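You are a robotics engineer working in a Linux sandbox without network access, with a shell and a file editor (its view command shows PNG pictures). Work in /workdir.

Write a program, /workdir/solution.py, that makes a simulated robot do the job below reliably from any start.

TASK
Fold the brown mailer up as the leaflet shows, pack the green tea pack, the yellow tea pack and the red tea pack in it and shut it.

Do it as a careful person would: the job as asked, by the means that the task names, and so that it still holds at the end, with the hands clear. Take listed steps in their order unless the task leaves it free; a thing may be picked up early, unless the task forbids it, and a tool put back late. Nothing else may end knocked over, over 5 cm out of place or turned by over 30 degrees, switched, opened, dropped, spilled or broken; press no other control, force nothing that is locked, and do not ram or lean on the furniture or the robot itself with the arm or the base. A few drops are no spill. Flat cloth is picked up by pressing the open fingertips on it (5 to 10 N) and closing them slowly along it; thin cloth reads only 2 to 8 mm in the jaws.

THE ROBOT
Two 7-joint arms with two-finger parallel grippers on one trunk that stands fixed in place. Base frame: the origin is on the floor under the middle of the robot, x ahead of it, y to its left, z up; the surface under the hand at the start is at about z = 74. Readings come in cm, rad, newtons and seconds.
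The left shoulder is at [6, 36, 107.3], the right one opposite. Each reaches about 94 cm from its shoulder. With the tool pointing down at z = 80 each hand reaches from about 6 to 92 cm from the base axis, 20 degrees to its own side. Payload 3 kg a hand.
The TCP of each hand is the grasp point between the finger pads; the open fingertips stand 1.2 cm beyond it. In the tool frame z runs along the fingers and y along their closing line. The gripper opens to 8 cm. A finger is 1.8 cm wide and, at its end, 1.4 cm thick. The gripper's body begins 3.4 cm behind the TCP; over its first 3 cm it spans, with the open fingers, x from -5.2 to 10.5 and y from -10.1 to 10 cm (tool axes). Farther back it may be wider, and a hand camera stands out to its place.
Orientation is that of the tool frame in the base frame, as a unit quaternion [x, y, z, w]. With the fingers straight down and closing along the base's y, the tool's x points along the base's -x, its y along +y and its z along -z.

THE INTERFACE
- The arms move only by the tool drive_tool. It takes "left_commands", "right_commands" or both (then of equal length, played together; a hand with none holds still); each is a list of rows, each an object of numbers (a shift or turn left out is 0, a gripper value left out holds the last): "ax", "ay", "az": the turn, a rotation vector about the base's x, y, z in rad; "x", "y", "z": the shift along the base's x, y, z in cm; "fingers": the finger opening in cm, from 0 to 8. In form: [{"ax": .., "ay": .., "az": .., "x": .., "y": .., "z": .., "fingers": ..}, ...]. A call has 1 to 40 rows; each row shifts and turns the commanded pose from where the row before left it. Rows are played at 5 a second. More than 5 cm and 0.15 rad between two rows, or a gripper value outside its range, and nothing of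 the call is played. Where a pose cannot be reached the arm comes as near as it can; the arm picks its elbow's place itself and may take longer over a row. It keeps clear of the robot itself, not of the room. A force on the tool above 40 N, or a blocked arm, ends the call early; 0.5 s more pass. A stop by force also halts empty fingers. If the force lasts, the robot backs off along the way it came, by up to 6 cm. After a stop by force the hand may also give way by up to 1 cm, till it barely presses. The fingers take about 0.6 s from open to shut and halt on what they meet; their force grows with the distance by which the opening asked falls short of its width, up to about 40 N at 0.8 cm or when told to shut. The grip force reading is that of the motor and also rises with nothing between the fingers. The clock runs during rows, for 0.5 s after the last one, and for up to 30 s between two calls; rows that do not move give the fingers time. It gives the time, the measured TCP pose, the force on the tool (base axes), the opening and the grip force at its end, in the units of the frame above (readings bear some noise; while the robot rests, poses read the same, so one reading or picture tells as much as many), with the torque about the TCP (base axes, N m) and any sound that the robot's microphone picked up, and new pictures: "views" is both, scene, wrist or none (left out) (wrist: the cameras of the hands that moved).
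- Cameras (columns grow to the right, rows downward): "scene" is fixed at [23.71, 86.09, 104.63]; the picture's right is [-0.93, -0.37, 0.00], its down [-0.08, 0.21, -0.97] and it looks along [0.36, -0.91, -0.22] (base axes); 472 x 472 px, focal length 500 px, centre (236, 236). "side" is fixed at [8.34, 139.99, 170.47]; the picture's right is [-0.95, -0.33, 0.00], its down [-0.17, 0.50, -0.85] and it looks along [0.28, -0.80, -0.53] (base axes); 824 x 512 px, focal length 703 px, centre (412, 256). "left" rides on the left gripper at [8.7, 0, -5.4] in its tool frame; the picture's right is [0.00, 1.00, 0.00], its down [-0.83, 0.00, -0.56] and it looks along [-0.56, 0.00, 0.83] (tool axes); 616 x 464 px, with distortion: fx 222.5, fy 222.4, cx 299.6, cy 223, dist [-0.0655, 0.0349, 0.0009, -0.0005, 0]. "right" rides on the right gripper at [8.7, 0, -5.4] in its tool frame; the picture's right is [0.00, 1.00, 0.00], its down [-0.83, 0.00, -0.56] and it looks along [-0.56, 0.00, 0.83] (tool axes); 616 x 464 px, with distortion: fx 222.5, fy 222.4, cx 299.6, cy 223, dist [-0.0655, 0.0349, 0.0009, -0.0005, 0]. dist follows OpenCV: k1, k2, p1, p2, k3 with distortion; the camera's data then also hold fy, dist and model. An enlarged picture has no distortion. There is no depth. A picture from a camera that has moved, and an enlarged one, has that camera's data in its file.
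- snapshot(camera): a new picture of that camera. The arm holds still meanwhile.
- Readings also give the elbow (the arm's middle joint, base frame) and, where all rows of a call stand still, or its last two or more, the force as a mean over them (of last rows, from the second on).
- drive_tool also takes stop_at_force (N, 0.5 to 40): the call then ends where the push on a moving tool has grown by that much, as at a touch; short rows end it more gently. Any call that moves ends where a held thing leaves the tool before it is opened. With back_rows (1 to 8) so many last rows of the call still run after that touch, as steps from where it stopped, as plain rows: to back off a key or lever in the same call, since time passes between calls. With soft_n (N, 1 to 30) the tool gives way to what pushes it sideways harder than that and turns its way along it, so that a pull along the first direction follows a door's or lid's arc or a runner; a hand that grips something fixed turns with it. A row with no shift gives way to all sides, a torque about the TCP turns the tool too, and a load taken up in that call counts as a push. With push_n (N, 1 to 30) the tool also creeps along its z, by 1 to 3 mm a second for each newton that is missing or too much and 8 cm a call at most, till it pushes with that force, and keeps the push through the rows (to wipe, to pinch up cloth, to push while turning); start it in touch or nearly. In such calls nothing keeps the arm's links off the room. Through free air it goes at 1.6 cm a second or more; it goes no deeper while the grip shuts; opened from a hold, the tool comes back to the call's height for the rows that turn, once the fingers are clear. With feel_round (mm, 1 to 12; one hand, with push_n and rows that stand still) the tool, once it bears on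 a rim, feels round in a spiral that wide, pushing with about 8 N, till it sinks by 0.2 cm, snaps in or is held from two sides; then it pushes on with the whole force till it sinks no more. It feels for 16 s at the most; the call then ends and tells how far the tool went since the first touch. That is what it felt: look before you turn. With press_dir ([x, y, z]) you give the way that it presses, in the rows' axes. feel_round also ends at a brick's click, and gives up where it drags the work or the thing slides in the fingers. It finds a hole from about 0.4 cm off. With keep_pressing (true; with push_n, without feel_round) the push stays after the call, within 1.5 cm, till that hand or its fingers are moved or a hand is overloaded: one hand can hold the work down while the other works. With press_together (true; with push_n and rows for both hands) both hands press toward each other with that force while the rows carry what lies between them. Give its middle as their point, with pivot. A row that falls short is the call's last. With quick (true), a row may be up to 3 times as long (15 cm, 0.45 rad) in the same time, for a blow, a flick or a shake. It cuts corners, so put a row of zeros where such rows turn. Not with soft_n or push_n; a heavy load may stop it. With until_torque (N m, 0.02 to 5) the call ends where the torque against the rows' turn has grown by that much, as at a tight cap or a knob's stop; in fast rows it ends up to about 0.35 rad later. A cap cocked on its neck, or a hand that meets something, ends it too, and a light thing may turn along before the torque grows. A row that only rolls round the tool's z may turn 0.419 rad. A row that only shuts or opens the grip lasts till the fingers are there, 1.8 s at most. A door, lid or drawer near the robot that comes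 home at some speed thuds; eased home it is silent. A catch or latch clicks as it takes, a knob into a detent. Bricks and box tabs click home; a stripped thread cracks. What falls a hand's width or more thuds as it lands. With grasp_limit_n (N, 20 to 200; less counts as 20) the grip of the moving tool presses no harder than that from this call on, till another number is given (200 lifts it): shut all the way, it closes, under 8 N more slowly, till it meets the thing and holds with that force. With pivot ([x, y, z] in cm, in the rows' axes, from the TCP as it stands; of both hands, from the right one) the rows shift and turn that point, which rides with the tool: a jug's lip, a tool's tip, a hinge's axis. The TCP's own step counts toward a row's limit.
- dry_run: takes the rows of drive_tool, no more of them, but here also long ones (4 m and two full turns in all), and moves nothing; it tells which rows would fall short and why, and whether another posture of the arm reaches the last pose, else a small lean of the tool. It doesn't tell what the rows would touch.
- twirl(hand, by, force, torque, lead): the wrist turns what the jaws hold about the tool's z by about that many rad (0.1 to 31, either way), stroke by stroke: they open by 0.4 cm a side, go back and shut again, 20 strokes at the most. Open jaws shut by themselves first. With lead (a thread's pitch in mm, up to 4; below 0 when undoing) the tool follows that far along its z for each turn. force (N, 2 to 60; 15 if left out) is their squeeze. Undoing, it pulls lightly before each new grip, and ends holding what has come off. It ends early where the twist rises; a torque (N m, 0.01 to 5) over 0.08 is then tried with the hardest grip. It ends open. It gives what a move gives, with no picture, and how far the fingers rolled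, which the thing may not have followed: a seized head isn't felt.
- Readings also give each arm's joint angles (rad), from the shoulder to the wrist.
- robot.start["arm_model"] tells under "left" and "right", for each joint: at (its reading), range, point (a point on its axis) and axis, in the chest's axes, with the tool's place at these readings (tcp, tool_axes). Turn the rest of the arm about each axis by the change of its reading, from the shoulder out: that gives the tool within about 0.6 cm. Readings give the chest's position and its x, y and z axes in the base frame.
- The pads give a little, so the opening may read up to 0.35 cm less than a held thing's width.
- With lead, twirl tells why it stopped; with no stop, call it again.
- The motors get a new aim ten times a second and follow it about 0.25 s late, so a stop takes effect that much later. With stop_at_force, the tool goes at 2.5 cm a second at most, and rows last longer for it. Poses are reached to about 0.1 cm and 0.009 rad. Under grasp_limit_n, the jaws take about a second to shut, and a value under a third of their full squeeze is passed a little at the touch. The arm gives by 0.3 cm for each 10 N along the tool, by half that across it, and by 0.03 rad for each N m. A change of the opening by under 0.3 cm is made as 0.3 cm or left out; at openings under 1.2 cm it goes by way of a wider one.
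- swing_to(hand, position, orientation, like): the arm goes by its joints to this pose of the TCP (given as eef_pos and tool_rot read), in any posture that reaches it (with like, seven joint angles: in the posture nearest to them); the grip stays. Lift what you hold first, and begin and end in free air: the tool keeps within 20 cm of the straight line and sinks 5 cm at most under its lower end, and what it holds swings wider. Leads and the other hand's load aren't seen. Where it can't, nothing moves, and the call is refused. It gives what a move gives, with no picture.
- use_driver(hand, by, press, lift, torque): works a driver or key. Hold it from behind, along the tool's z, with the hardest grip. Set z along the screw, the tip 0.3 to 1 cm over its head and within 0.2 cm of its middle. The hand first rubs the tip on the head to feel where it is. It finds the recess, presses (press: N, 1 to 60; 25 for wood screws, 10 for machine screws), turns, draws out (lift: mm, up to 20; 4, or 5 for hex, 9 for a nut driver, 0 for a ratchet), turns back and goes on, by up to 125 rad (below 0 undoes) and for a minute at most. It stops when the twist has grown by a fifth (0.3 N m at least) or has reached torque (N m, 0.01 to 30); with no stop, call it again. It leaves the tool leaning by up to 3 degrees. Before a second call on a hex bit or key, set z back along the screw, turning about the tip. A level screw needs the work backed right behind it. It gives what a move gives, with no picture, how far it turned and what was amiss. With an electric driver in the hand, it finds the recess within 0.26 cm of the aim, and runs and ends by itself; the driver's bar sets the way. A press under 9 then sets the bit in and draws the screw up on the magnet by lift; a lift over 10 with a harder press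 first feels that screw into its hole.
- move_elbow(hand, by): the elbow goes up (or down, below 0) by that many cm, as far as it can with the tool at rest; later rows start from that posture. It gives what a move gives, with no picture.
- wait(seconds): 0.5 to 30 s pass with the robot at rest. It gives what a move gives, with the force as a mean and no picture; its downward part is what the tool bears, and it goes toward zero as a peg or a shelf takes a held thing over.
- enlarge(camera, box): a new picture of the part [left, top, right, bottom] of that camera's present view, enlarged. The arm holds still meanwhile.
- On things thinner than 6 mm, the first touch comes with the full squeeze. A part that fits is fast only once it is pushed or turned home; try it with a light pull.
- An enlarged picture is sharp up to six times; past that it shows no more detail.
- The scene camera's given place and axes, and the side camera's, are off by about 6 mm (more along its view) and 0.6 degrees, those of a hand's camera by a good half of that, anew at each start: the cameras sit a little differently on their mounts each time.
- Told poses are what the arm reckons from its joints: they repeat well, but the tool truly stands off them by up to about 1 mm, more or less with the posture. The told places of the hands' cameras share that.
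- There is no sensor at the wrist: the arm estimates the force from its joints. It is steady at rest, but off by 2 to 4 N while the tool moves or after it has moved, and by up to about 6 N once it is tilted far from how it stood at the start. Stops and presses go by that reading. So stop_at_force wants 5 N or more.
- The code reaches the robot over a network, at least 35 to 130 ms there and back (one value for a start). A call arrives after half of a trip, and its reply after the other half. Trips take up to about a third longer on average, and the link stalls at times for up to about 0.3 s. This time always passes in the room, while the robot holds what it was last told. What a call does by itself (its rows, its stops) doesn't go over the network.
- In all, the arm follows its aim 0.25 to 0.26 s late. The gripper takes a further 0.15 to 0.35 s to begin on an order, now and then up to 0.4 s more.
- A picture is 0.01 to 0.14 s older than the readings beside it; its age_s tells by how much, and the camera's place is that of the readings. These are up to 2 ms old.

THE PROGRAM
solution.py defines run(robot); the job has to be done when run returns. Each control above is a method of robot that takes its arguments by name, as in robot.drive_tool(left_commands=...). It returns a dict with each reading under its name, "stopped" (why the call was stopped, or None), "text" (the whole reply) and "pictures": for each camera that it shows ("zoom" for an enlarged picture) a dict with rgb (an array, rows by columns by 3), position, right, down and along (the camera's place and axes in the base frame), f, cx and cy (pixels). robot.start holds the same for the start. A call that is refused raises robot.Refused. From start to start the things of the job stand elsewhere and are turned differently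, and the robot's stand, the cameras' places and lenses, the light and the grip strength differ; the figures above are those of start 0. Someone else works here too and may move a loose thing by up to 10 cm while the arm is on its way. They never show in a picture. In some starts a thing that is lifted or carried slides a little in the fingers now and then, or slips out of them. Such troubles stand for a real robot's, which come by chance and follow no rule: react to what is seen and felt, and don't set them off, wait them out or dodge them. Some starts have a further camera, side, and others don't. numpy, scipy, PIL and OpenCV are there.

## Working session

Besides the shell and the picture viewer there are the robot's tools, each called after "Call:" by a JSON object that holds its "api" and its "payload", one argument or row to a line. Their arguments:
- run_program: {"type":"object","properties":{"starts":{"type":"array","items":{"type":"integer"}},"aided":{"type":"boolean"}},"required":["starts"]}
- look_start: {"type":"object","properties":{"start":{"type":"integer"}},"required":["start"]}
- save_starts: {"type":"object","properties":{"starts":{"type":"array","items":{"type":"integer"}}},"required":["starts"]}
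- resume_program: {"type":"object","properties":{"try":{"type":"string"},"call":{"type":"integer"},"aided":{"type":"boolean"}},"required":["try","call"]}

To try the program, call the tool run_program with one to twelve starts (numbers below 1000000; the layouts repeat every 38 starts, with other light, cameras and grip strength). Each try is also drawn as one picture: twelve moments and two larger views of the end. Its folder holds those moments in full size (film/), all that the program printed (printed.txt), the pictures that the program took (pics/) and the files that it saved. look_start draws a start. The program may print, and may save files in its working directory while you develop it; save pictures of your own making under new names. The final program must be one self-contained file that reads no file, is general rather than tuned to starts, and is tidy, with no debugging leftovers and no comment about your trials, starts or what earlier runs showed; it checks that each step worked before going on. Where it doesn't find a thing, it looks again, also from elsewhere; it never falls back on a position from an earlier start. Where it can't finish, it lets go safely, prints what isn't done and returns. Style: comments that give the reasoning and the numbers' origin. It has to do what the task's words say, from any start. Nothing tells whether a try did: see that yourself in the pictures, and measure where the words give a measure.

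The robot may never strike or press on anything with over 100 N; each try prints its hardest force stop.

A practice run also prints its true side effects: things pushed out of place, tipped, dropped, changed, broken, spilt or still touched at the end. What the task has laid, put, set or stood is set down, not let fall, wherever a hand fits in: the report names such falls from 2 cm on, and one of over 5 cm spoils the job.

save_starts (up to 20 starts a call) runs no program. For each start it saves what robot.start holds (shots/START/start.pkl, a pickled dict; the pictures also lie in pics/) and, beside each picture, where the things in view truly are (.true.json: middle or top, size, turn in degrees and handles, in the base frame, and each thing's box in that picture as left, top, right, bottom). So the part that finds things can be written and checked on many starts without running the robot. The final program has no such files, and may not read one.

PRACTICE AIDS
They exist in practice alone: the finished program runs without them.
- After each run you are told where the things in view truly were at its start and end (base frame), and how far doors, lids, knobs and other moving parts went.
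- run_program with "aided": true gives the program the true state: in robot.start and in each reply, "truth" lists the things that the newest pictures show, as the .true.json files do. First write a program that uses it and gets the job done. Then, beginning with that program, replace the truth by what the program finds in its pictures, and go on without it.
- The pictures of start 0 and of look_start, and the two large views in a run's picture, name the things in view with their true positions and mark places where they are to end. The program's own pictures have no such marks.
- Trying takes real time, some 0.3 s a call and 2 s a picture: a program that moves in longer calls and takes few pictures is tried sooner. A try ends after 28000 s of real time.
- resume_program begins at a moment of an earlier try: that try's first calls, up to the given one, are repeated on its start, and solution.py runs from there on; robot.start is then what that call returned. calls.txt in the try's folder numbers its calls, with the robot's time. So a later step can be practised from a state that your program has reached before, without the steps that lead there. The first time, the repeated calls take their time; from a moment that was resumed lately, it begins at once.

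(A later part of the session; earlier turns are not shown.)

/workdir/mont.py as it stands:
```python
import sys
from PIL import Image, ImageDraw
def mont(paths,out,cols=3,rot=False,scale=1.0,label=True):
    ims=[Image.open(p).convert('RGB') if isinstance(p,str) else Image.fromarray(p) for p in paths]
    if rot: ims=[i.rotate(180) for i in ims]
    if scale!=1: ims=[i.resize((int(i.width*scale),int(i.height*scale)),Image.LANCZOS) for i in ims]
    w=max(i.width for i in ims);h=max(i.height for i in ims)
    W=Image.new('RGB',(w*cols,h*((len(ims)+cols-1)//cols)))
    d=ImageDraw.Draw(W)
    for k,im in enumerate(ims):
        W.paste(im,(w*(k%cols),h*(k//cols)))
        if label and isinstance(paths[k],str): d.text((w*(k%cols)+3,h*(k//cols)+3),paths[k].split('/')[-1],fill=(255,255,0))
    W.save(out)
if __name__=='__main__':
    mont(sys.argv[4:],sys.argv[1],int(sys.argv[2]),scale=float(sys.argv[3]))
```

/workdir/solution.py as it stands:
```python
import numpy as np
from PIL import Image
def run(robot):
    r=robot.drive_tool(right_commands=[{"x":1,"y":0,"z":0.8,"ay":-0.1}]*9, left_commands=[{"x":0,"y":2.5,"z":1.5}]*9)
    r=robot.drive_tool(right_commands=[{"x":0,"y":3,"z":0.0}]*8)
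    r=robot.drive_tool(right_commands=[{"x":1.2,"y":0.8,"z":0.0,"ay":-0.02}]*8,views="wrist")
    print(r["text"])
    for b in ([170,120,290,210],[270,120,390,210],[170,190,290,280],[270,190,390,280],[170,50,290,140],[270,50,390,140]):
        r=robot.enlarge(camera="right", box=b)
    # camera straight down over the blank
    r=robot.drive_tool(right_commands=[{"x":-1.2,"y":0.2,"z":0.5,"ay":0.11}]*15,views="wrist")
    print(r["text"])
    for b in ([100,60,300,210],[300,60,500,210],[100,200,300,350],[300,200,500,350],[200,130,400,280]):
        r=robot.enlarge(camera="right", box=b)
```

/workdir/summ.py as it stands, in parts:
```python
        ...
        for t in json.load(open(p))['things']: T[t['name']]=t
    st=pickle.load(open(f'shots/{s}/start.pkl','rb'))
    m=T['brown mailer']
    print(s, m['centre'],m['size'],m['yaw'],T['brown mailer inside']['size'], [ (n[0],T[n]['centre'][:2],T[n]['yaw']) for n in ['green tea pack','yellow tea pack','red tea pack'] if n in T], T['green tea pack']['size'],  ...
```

View /workdir/m1.png

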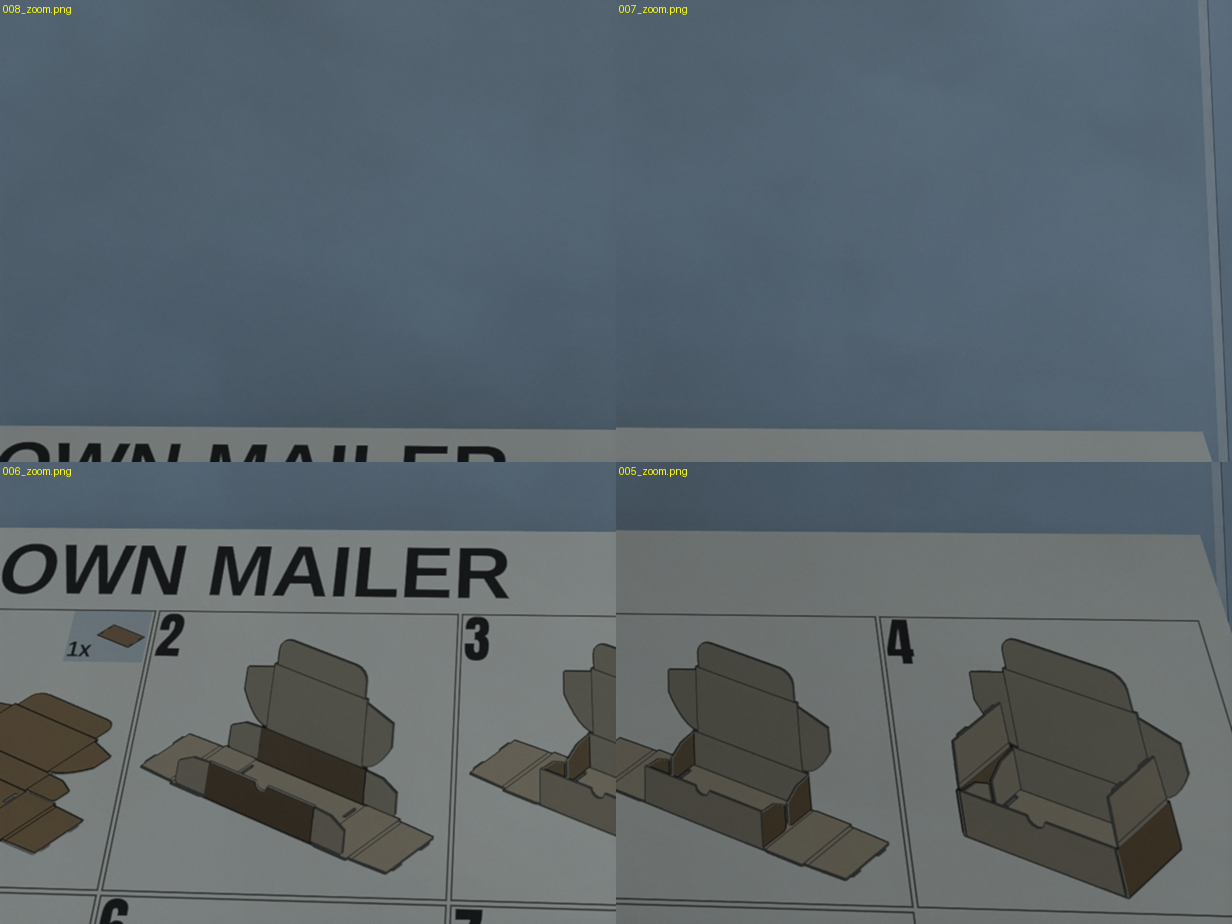

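View /workdir/m2.png

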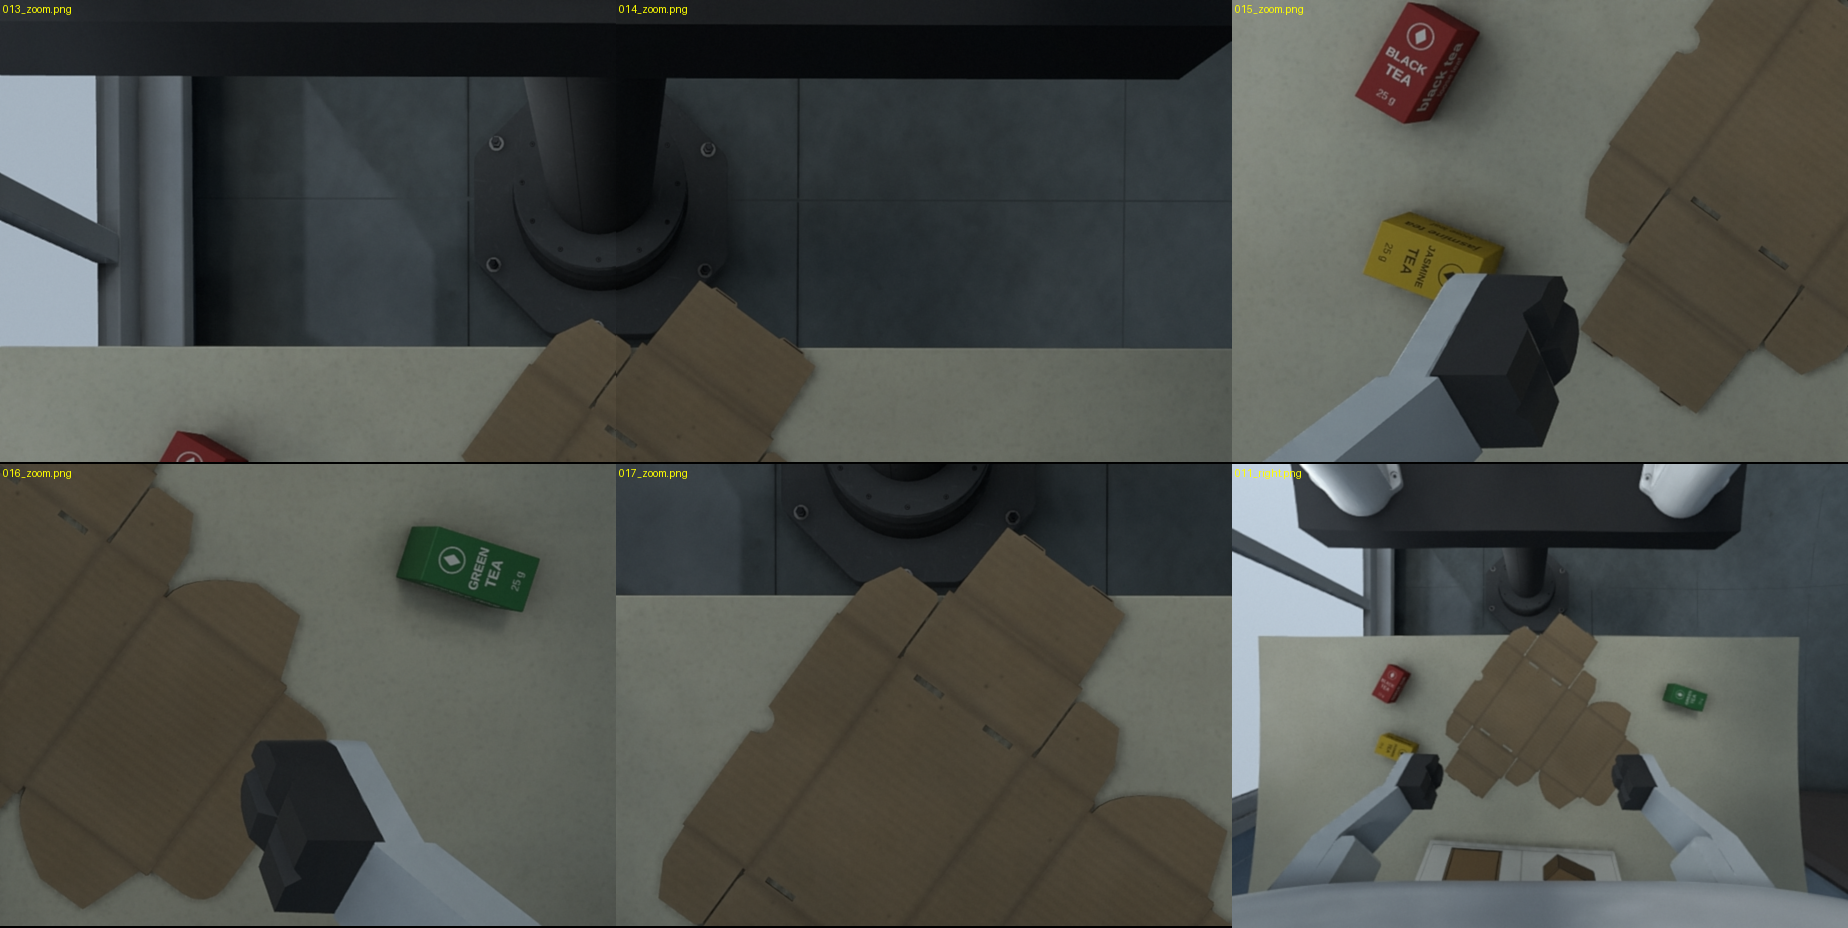

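```bash
cd /workdir; cat > vis.py <<'E'
import numpy as np, json, cv2
from PIL import Image
def load(p):
    d=json.load(open(p.replace('.png','.json'))); d={k:(np.array(v) if isinstance(v,list) else v) for k,v in d.items()}
    d['rgb']=np.array(Image.open(p).convert('RGB')); return d
def project(c,P):
    P=np.asarray(P,float)-c['position']
    z=P@c['along']; x=P@c['right']/z; y=P@c['down']/z
    if 'dist' in c and c['dist'] is not None:
        k1,k2,p1,p2,k3=c['dist']; r2=x*x+y*y; g=1+k1*r2+k2*r2*r2+k3*r2**3
        x,y=x*g+2*p1*x*y+p2*(r2+2*x*x), y*g+p1*(r2+2*y*y)+2*p2*x*y
    return np.stack([c['f']*x+c['cx'],c.get('fy',c['f'])*y+c['cy']],-1),z
def ortho(c,org,yaw,xr,yr,res,z):
    xs=np.arange(xr[0],xr[1],1/res); ys=np.arange(yr[1],yr[0],-1/res)
    X,Y=np.meshgrid(xs,ys); cs,sn=np.cos(yaw),np.sin(yaw)
    P=np.stack([org[0]+cs*X-sn*Y,org[1]+sn*X+cs*Y,0*X+z],-1)
    uv,d=project(c,P)
    return cv2.remap(c['rgb'],(uv[...,0]-.5).astype('f4'),(uv[...,1]-.5).astype('f4'),cv2.INTER_CUBIC)
E
python3 -c "
from vis import *
from mont import *
import glob
z=sorted(glob.glob('runs/004_start0/pics/*zoom.png'))
mont(z[4:6][::-1],'m1.png',2,True,1.3)
R=30
o=None
for p in ['runs/004_start0/pics/011_right.png',z[7],z[9],z[8],z[10],'runs/003_start0/pics/008_zoom.png']:
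    c=load(p); i=ortho(c,[56,-.2],np.radians(-36),[-24,24],[-14,30],R,74.3)
    if o is None: o=i
    else:
        m=cv2.erode((i.sum(2)>0).astype('u1'),np.ones((9,9)))>0
        o[m]=i[m]
o=np.clip(o*1.7,0,255).astype('u1')
for x in range(-24,25,2):
    cv2.line(o,((x+24)*R,0),((x+24)*R,12),(255,255,0)); cv2.putText(o,str(x),((x+24)*R-8,25),0,.4,(255,255,0))
    for y in range(-14,31,2): cv2.circle(o,((x+24)*R,(30-y)*R),1,(0,0,255))
for y in range(-14,31,2): cv2.putText(o,str(y),(2,(30-y)*R+4),0,.4,(255,255,0))
Image.fromarray(o).save('m2.png')
"
python3 - <<'E'
import json,glob,numpy as np,collections
D=collections.defaultdict(list)
for s in range(38):
    T={}
    for p in glob.glob(f'/workdir/shots/{s}/pics/*.true.json'):
        for t in json.load(open(p))['things']: T[t['name']]=t
    m=T['brown mailer']; 
    if 'brown mailer lid' in T:
        d=np.array(T['brown mailer lid']['centre'])-m['centre']; a=np.arctan2(d[1],d[0])-np.pi/2
    else: a=np.radians(m['yaw'])
    R=np.array([[np.cos(a),np.sin(a),0],[-np.sin(a),np.cos(a),0],[0,0,1]])
    for n,t in T.items():
        if 'pivot' in t: D[n].append(np.r_[R@(np.array(t['centre'])-m['centre']),R@(np.array(t['pivot'])-m['centre']),t['now']])
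        if n=='leaflet': print(t)
for n,v in sorted(D.items()): print(n,len(v),np.mean(v,0).round(2))
E
```

```text
{'name': 'leaflet', 'centre': [90.7, 1.8, 87.3], 'size': [42.0, 19.3, 26.5], 'yaw': -97.0, 'tilt': 0, 'foot_top_z': [74.0, 100.5], 'box': [-43, 262, 248, 437]}
{'name': 'leaflet', 'centre': [90.2, 4.3, 87.3], 'size': [42.0, 19.3, 26.5], 'yaw': -91.0, 'tilt': 0, 'foot_top_z': [74.0, 100.5], 'box': [-18, 281, 265, 440]}
brown mailer back wall 30 [-0.    8.82  0.    0.    5.91  0.    0.  ]
brown mailer front wall 24 [-0.02 -8.77  0.    0.01 -5.91  0.    0.  ]
brown mailer left back ear 34 [-12.1    8.67   0.    -9.47   8.87   0.     0.  ]
brown mailer left front ear 28 [-12.1   -8.67   0.    -9.48  -8.87   0.     0.  ]
brown mailer left inner wall 31 [-1.916e+01  1.000e-02  0.000e+00 -1.630e+01  1.000e-02  0.000e+00
  0.000e+00]
brown mailer left lid wing 25 [-10.83  17.57   0.    -8.7   17.28   0.     0.  ]
brown mailer left outer wall 34 [-1.276e+01  1.000e-02  0.000e+00 -9.830e+00 -0.000e+00  0.000e+00
  0.000e+00]
brown mailer left wall top 33 [-1.599e+01  1.000e-02  0.000e+00 -1.563e+01 -0.000e+00  0.000e+00
  0.000e+00]
brown mailer lid 27 [ 0.   17.44  0.   -0.   11.7   0.    0.  ]
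brown mailer right back ear 18 [12.12  8.66  0.    9.5   8.87  0.    0.  ]
brown mailer right front ear 24 [12.1  -8.68  0.    9.49 -8.89  0.    0.  ]
brown mailer right inner wall 26 [1.917e+01 1.000e-02 0.000e+00 1.633e+01 0.000e+00 0.000e+00 0.000e+00]
brown mailer right lid wing 16 [10.85 17.56  0.    8.73 17.27  0.    0.  ]
brown mailer right outer wall 24 [ 1.275e+01 -1.000e-02  0.000e+00  9.830e+00  0.000e+00  0.000e+00
  0.000e+00]
brown mailer right wall top 27 [1.600e+01 1.000e-02 0.000e+00 1.564e+01 0.000e+00 0.000e+00 0.000e+00]
brown mailer tuck flap 15 [1.000e-02 2.572e+01 0.000e+00 2.000e-02 2.314e+01 0.000e+00 0.000e+00]
```

View /workdir/m1.png

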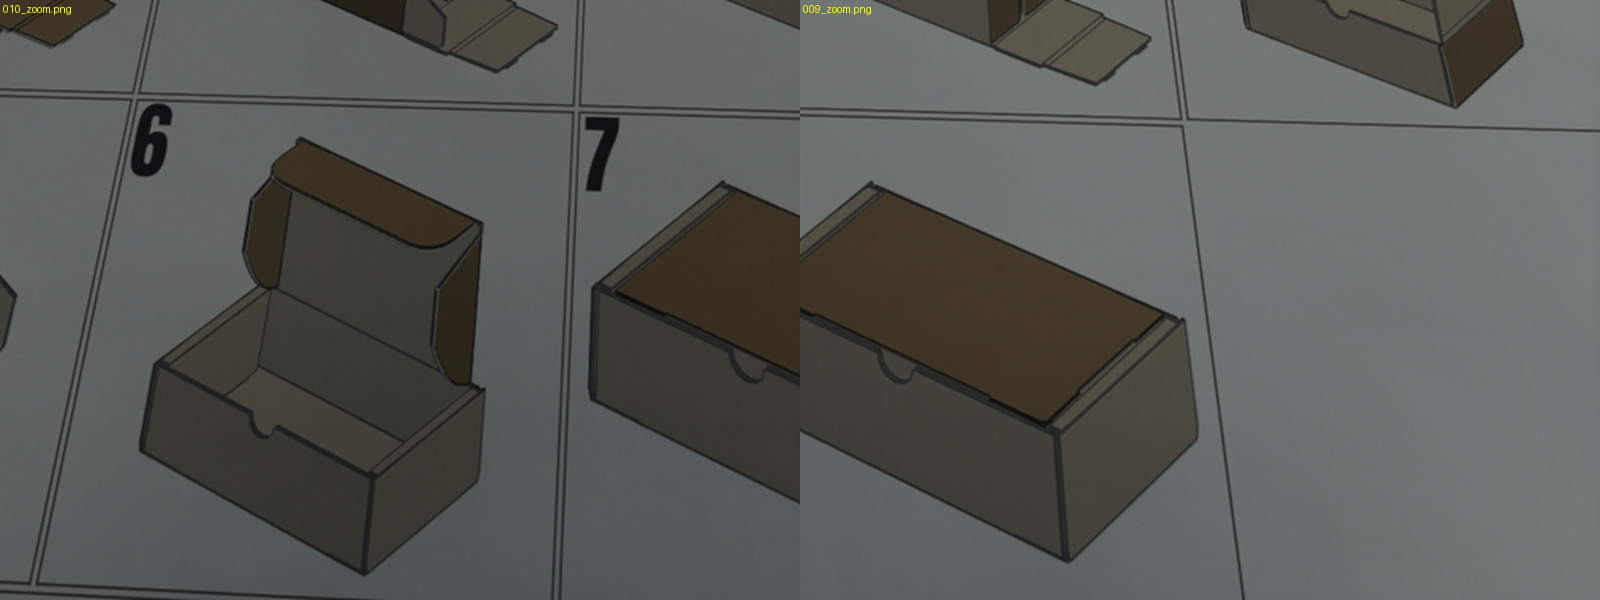

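View /workdir/m2.png

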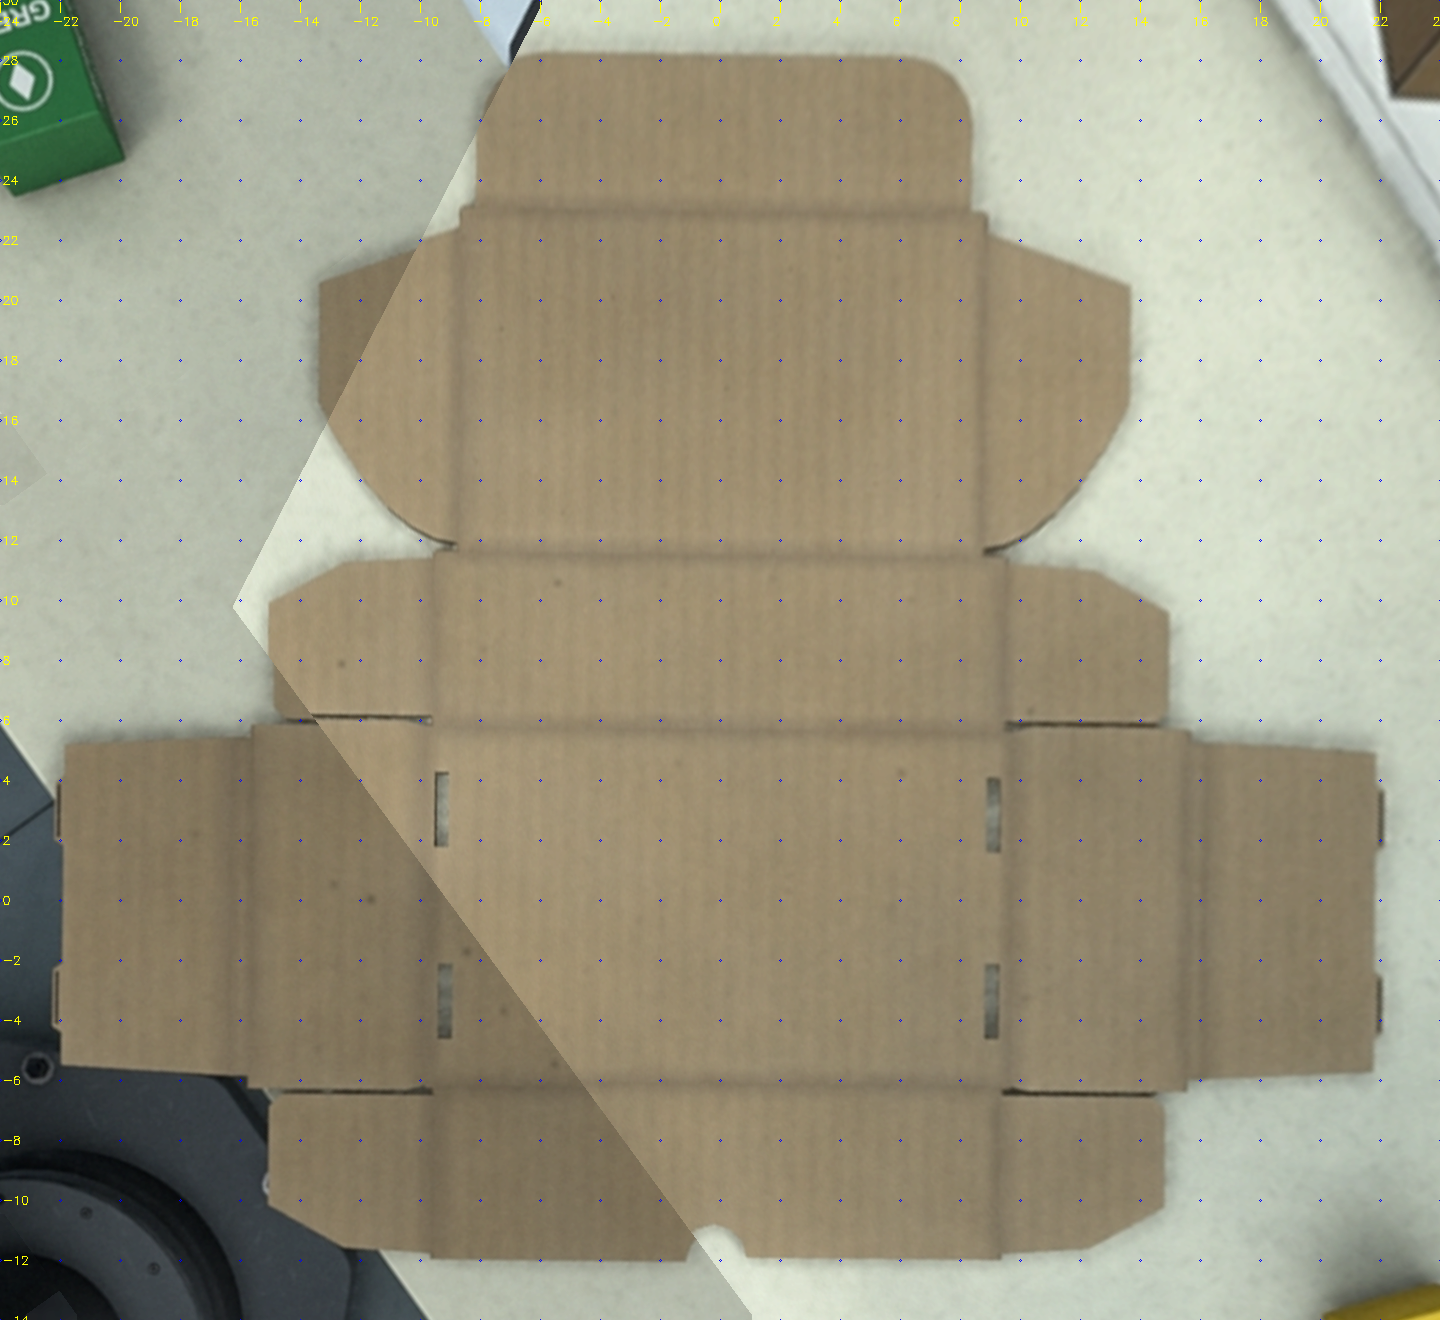

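```bash
cd /workdir; cat > lib0.py <<'E'
import numpy as np, time, json
from scipy.spatial.transform import Rotation as Rot, Slerp
def A(*v): return np.array(v,float)
def unit(v): v=np.asarray(v,float); return v/np.linalg.norm(v)
def frame(z,y):
    z=unit(z); y=np.asarray(y,float); y=unit(y-z*(y@z)); return Rot.from_matrix(np.c_[np.cross(y,z),y,z])
DOWN=frame([0,0,-1],[0,1,0])
def Rz(d): return Rot.from_euler('z',d,degrees=True)
def Rx(d): return Rot.from_euler('x',d,degrees=True)
def Ry(d): return Rot.from_euler('y',d,degrees=True)
class Bot:
    def __init__(s,robot):
        s.robot=robot; s.r=robot.start; s.cmd={}; s.n=0; s.T={}
        s.sync(); s.upd(s.r)
    def upd(s,r):
        if 'left_eef_pos' in r: s.r=r
        tr=r.get('truth')
        if tr:
            if isinstance(tr,dict): tr=tr.get('things',tr)
            for t in tr: s.T[t['name']]=dict(t,n=s.n)
        return r
    def sync(s,hands=('left','right')):
        for h in hands: s.cmd[h]=s.pose(h)
    def pose(s,h): return np.array(s.r[h+'_eef_pos'],float),Rot.from_quat(s.r[h+'_tool_rot'])
    def F(s,h): return np.array(s.r[h+'_wrist_force'])
    def call(s,name,**k):
        s.n+=1
        return s.upd(getattr(s.robot,name)(**k))
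    def go(s,left=None,right=None,v=4.0,w=0.13,hold=0,**k):
        """left/right: list of (pos,rot[,fingers]); both lists equally long"""
        W={h:(x if isinstance(x,list) else [x]) for h,x in (('left',left),('right',right)) if x is not None}
        rows={h:[] for h in W}; cur={h:s.cmd[h] for h in W}
        for i in range(max(len(x) for x in W.values())):
            n=1; seg={}
            for h in W:
                t=W[h][min(i,len(W[h])-1)]
                p=cur[h][0] if t[0] is None else np.asarray(t[0],float); R=cur[h][1] if t[1] is None else t[1]
                dp=p-cur[h][0]; dr=(R*cur[h][1].inv()).as_rotvec()
                n=max(n,int(np.ceil(np.linalg.norm(dp)/v-1e-6)),int(np.ceil(np.linalg.norm(dr)/w-1e-6)))
                seg[h]=(dp,dr,t[2] if len(t)>2 else None); cur[h]=(p,R)
            for h,(dp,dr,g) in seg.items():
                for j in range(n):
                    row=dict(zip(('x','y','z','ax','ay','az'),map(float,np.r_[dp,dr]/n)))
                    if g is not None: row['fingers']=float(g)
                    rows[h].append(row)
        for h in W: rows[h]+=[{'x':0.0}]*hold
        N=len(next(iter(rows.values()))); views=k.pop('views',None)
        for i in range(0,N,40):
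            kk=dict(k)
            if views and i+40>=N: kk['views']=views
            r=s.call('drive_tool',**{h+'_commands':rows[h][i:i+40] for h in W},**kk)
            if r['stopped']:
                print('  STOP',s.n,r['stopped']); s.sync(W); return r
        for h in W:
            s.cmd[h]=cur[h]
            if 'push_n' in k or 'soft_n' in k: s.sync([h])
            p,R=s.pose(h); e=np.linalg.norm(p-cur[h][0]); er=(R*cur[h][1].inv()).magnitude()
            if e>0.5 or er>0.05: print('  off',s.n,h,(p-cur[h][0]).round(2),round(er,3), r['text'].split('\nt:')[0][:200] if not r['text'].startswith('t:') else '')
        return r
    def extra(s):
        return [l for l in s.r['text'].split('\n') if not l.startswith(('t:','left_','right_','chest','left joints','right joints'))]
E
cat > e.py <<'E'
def run(robot):
    b=Bot(robot)
    b.go(left=(A(50,17,100),frame([0,0,-1],[0,1,0]),8),right=(A(54,-31,100),DOWN))
    # right camera looks level along +y at the left hand
    camR=frame([0,0,-1],[0,1,0])
    R=Rx(25)*Rz(90)*DOWN
    b.go(right=(A(50,-14,106),R),views='wrist')
    R=Rx(50)*Rz(90)*DOWN
    b.go(right=(A(50,-10,106),R),views='wrist')
    b.call('enlarge',camera='right',box=[200,120,400,320])
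    for a in (90,-90):
        b.go(left=(A(50,17,100),Rz(a/2)*DOWN,8))
        b.go(left=(A(50,17,100),Rz(a)*DOWN,8 if a>0 else 0))
        b.call('enlarge',camera='right',box=[200,120,400,320])
        b.call('enlarge',camera='right',box=[260,190,340,250])
        print(b.r['text'])
        b.go(left=(A(50,17,100),DOWN))
    b.call('enlarge',camera='right',box=[260,190,340,250])
    print(b.r['text']); print(b.r.get('truth'))
E
cat lib0.py e.py > solution.py; python3 -c "import mujoco; print(mujoco.__version__)"; for g in egl osmesa; do MUJOCO_GL=$g python3 -c "
import mujoco
m=mujoco.MjModel.from_xml_string('<mujoco/>'); r=mujoco.Renderer(m); print('ok')" 2>&1 | tail -1; done
```

```text
3.10.0
AttributeError: 'NoneType' object has no attribute 'eglQueryString'
AttributeError: 'NoneType' object has no attribute 'glGetError'
```

Call:
{"api": "run_program", "payload": {
  "starts": [0],
  "aided": true
}}

```text
start 0: the program ran to its end; ended at 20 s after 15 calls; force stops 0; side effects: none; picture: runs/005_start0/film.png
truly, at the start (base frame, cm): brown mailer middle [56.0, -0.2, 74.1], turned -36.0 degrees; green tea pack middle [53.7, 36.0, 75.5], turned 163.0 degrees; brown mailer inside top [56.2, 0.1, 74.3], turned -36.0 degrees; yellow tea pack middle [65.0, -27.3, 75.5], turned -21.0 degrees; red tea pack middle [50.8, -28.4, 75.5], turned 60.0 degrees; brown mailer left back ear middle [51.3, 14.0, 74.1], turned to 0.0 degrees (shut 90.0, open 0.0); brown mailer left lid wing middle [57.6, 20.4, 74.1], turned to 0.0 degrees (shut 90.0, open 0.0); brown mailer left wall top middle [43.1, 9.3, 74.1], turned to 0.0 degrees (shut 90.0, open 0.0); brown mailer left outer wall middle [45.7, 7.4, 74.1], turned to -0.0 degrees (shut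 90.0, open 0.0); brown mailer left inner wall middle [40.5, 11.1, 74.1], turned to 0.0 degrees (shut 90.0, open 0.0); brown mailer back wall middle [61.2, 6.9, 74.1], turned to -0.0 degrees (shut 90.0, open 0.0); brown mailer right front ear middle [60.6, -14.3, 74.1], turned to -0.0 degrees (shut 90.0, open 0.0); brown mailer lid middle [66.3, 13.9, 74.1], turned to -0.0 degrees (shut 90.0, open 0.0); brown mailer left front ear middle [41.1, 0.0, 74.1], turned to -0.0 degrees (shut 90.0, open 0.0); brown mailer tuck flap middle [71.2, 20.5, 74.1], turned to -0.0 degrees (shut 90.0, open 0.0); brown mailer front wall middle [50.8, -7.3, 74.1], turned to 0.0 degrees (shut 90.0, open 0.0)
truly, at the end (base frame, cm): brown mailer middle [56.0, -0.2, 74.1], turned -36.0 degrees; green tea pack middle [53.7, 36.0, 75.5], turned 163.0 degrees; brown mailer inside top [56.2, 0.1, 74.3], turned -36.0 degrees; yellow tea pack middle [65.0, -27.3, 75.5], turned -21.0 degrees; red tea pack middle [50.8, -28.4, 75.5], turned 60.0 degrees; brown mailer left back ear middle [51.3, 14.0, 74.1], turned to 0.0 degrees (shut 90.0, open 0.0); brown mailer left lid wing middle [57.6, 20.4, 74.1], turned to 0.0 degrees (shut 90.0, open 0.0); brown mailer left wall top middle [43.1, 9.3, 74.1], turned to 0.0 degrees (shut 90.0, open 0.0); brown mailer left outer wall middle [45.7, 7.4, 74.1], turned to -0.0 degrees (shut 90.0, open 0.0); brown mailer left inner wall middle [40.5, 11.1, 74.1], turned to 0.0 degrees (shut 90.0, open 0.0); brown mailer back wall middle [61.2, 6.9, 74.1], turned to -0.0 degrees (shut 90.0, open 0.0); brown mailer lid middle [66.3, 13.9, 74.1], turned to -0.0 degrees (shut 90.0, open 0.0); brown mailer front wall middle [50.8, -7.3, 74.1], turned to 0.0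 degrees (shut 90.0, open 0.0); brown mailer left front ear middle [41.1, 0.0, 74.1], turned to -0.0 degrees (shut 90.0, open 0.0); brown mailer tuck flap middle [71.2, 20.5, 74.1], turned to -0.0 degrees (shut 90.0, open 0.0); brown mailer right front ear middle [60.6, -14.3, 74.1], turned to -0.0 degrees (shut 90.0, open 0.0)
truly, parts that move: brown mailer left back ear turns from 90 (shut) to 0 (open) degrees: 0 at the start, 0 to 0 on the way, 0 at the end; brown mailer left lid wing turns from 90 (shut) to 0 (open) degrees: 0 at the start, 0 to 0 on the way, 0 at the end; brown mailer left wall top turns from 90 (shut) to 0 (open) degrees: 0 at the start, 0 to 0 on the way, 0 at the end; brown mailer left outer wall turns from 90 (shut) to 0 (open) degrees: -0 at the start, -0 to -0 on the way, -0 at the end; brown mailer left inner wall turns from 90 (shut) to 0 (open) degrees: 0 at the start, 0 to 0 on the way, 0 at the end; brown mailer back wall turns from 90 (shut) to 0 (open) degrees: -0 at the start, -0 to -0 on the way, -0 at the end; brown mailer right front ear turns from 90 (shut) to 0 (open) degrees: -0 at the start, -0 to -0 on the way, -0 at the end; brown mailer lid turns from 90 (shut) to 0 (open) degrees: -0 at the start, -0 to -0 on the way, -0 at the end
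 'size': [15.2, 9.1], 'yaw': -36.0}, {'name': 'yellow tea pack', 'centre': [65.0, -27.3, 75.5], 'size': [4.0, 7.6, 3.0], 'yaw': -21.0, 'tilt': 0, 'foot_top_z': [74.0, 77.0]}, {'name': 'red tea pack', 'centre': [50.8, -28.4, 75.5], 'size': [4.0, 7.6, 3.0], 'yaw': 60.0, 'tilt': 0, 'foot_top_z': [74.0, 77.0]}, {'name': 'brown mailer left back ear', 'centre': [51.3, 14.0, 74.1], 'handles': [[49.4, 14.9, 74.1]], 'moves': 'turns', 'axis': [0.59, 0.81, 0.0], 'pivot': [53.6, 12.6, 74.1], 'now': 0.0, 'shut_open': [90.0, 0.0]}, {'name': 'brown mailer left lid wing', 'centre': [57.6, 20.4, 74.1], 'handles': [[56.8, 22.5, 74.1]], 'moves': 'turns', 'axis': [0.59, 0.81, 0.0], 'pivot': [59.2, 18.9, 74.1], 'now': 0.0, 'shut_open': [90.0, 0.0]}, {'name': 'brown mailer left wall top', 'centre': [43.1, 9.3, 74.1], 'moves': 'turns', 'axis': [0.59, 0.81, 0.0], 'pivot': [43.4, 9.1, 74.1], 'now': 0.0, 'shut_open': [90.0, 0.0]}, {'name': 'brown mailer left outer wall', 'centre': [45.7, 7.4, 74.1], 'moves': 'turns', 'axis': [0.59, 0.81, 0.0], 'pivot': [48.0, 5.6, 74.1], 'now': -0.0, 'shut_open': [90.0, 0.0]}, {'name': 'brown mailer left inner wall', 'centre': [40.5, 11.1, 74.1], 'handles': [[38.8, 12.4, 74.1]], 'moves': 'turns', 'axis': [0.59, 0.81, 0.0], 'pivot': [42.8, 9.5, 74.1], 'now': 0.0, 'shut_open': [90.0, 0.0]}, {'name': 'brown mailer back wall', 'centre': [61.2, 6.9, 74.1], 'moves': 'turns', 'axis': [0.81, -0.59, 0.0], 'pivot': [59.5, 4.6, 74.1], 'now': -0.0, 'shut_open': [90.0, 0.0]}, {'name': 'brown mailer lid', 'centre': [66.3, 13.9, 74.1], 'moves': 'turns', 'axis': [0.81, -0.59, 0.0], 'pivot': [62.9, 9.2, 74.1], 'now': -0.0, 'shut_open': [90.0, 0.0]}, {'name': 'brown mailer front wall', 'centre': [50.8, -7.3, 74.1], 'moves': 'turns', 'axis': [-0.81, 0.59, 0.0], 'pivot': [52.5, -4.9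, 74.1], 'now': 0.0, 'shut_open': [90.0, 0.0]}, {'name': 'brown mailer left front ear', 'centre': [41.1, 0.0, 74.1], 'handles': [[39.6, 1.5, 74.1]], 'moves': 'turns', 'axis': [0.59, 0.81, 0.0], 'pivot': [43.1, -1.7, 74.1], 'now': -0.0, 'shut_open': [90.0, 0.0]}, {'name': 'brown mailer tuck flap', 'centre': [71.2, 20.5, 74.1], 'handles': [[72.2, 22.0, 74.1]], 'moves': 'turns', 'axis': [0.81, -0.59, 0.0], 'pivot': [69.7, 18.5, 74.1], 'now': -0.0, 'shut_open': [90.0, 0.0]}, {'name': 'brown mailer right front ear', 'centre': [60.6, -14.3, 74.1], 'handles': [[62.5, -15.3, 74.1]], 'moves': 'turns', 'axis': [-0.59, -0.81, 0.0], 'pivot': [58.4, -13.0, 74.1], 'now': -0.0, 'shut_open': [90.0, 0.0]}]
```

```bash
cd /workdir; python3 -c "
from mont import *
import glob
z=sorted(glob.glob('runs/005_start0/pics/*zoom.png'))
print(z)
mont(z,'m1.png',3,True)
"
```

```text
['runs/005_start0/pics/005_zoom.png', 'runs/005_start0/pics/008_zoom.png', 'runs/005_start0/pics/009_zoom.png', 'runs/005_start0/pics/014_zoom.png', 'runs/005_start0/pics/015_zoom.png', 'runs/005_start0/pics/018_zoom.png']
```

View /workdir/m1.png

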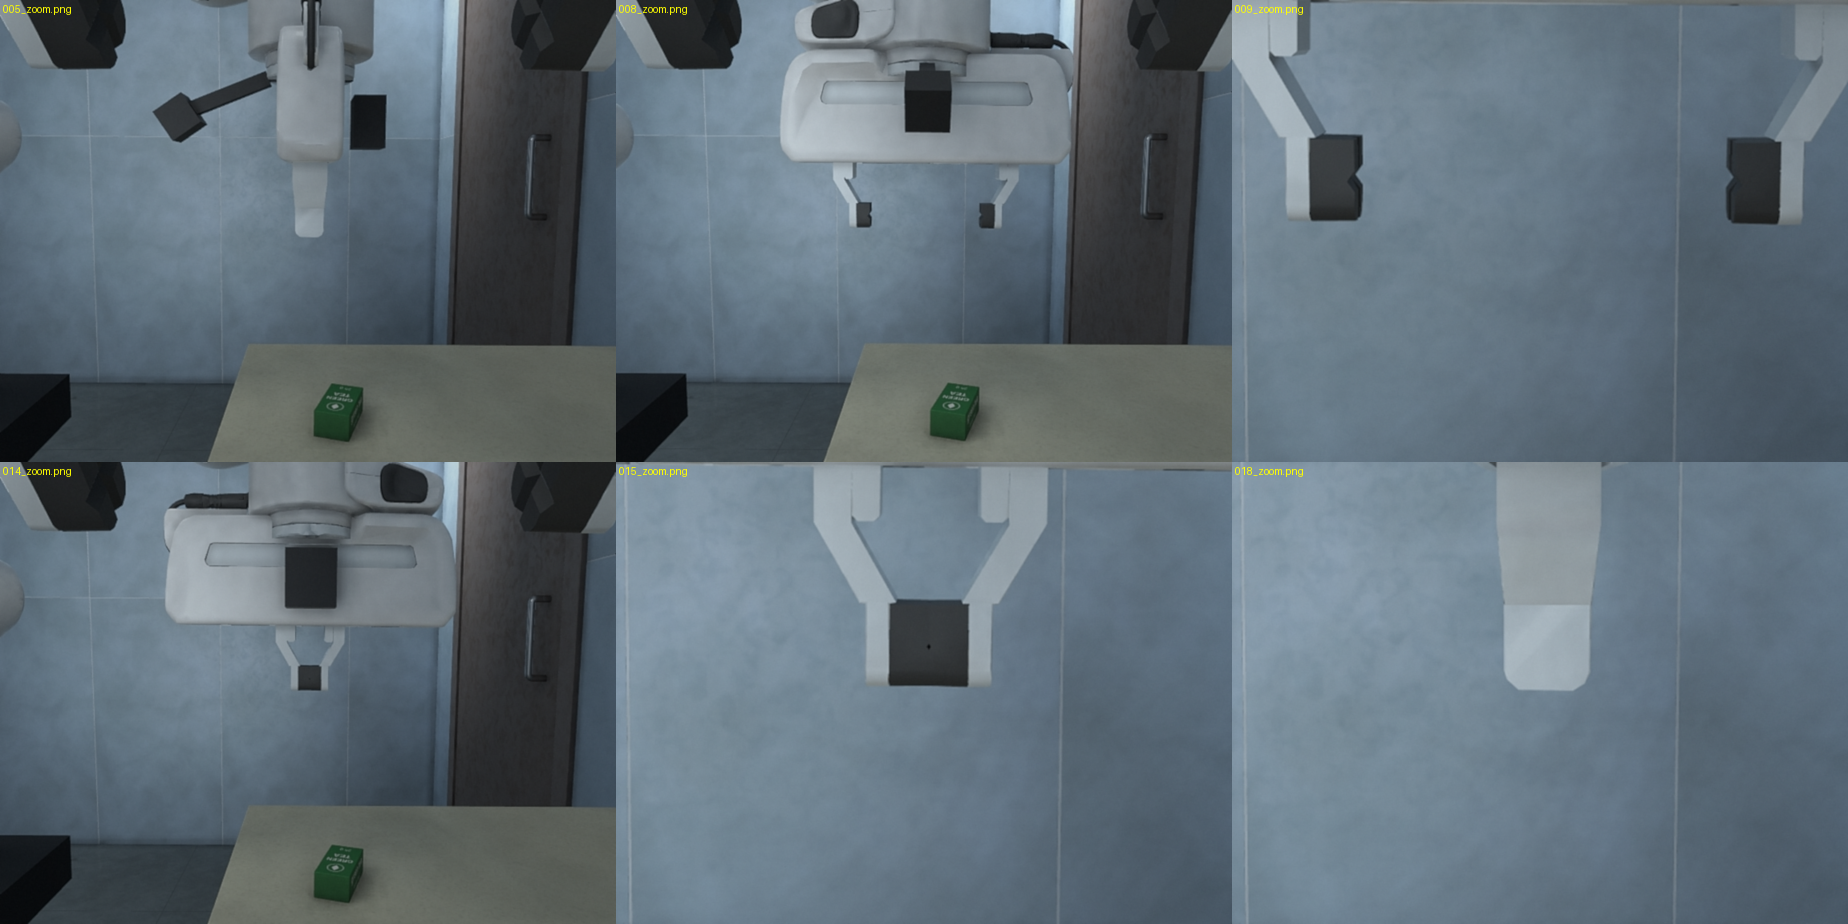

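```bash
cd /workdir
python3 - <<'E'
from vis import *
from mont import *
import pickle
ims=[]
for s in range(38):
    st=pickle.load(open(f'shots/{s}/start.pkl','rb'))
    o=None
    for cn in ['side','right','left']:
        c=st['pictures'][cn]
        i=ortho(c,[0,0],-np.pi/2,[-60,60],[20,105],2.6,74.)
        if cn!='side':
            cc=dict(c); m=np.zeros_like(c['rgb']); m[:285]=255; cc['rgb']=m
            m=ortho(cc,[0,0],-np.pi/2,[-60,60],[20,105],2.6,74.)[...,0]>250
            xs=np.arange(-60,60,1/2.6)
            m&=(np.abs(-xs-c['position'][1])<38)[None]
            o[m]=i[m]
        else: o=i
    o=np.clip(o*1.4,0,255).astype('u1')
    for x in (30,40,50,80): cv2.line(o,(0,int((105-x)*2.6)),(20,int((105-x)*2.6)),(255,255,0))
    cv2.line(o,(156,200),(156,221),(255,255,0))
    cv2.putText(o,str(s),(2,14),0,.5,(255,0,0),2)
    ims.append(o)
mont(ims,'m1.png',6)
E
```

```text
(no output)
```

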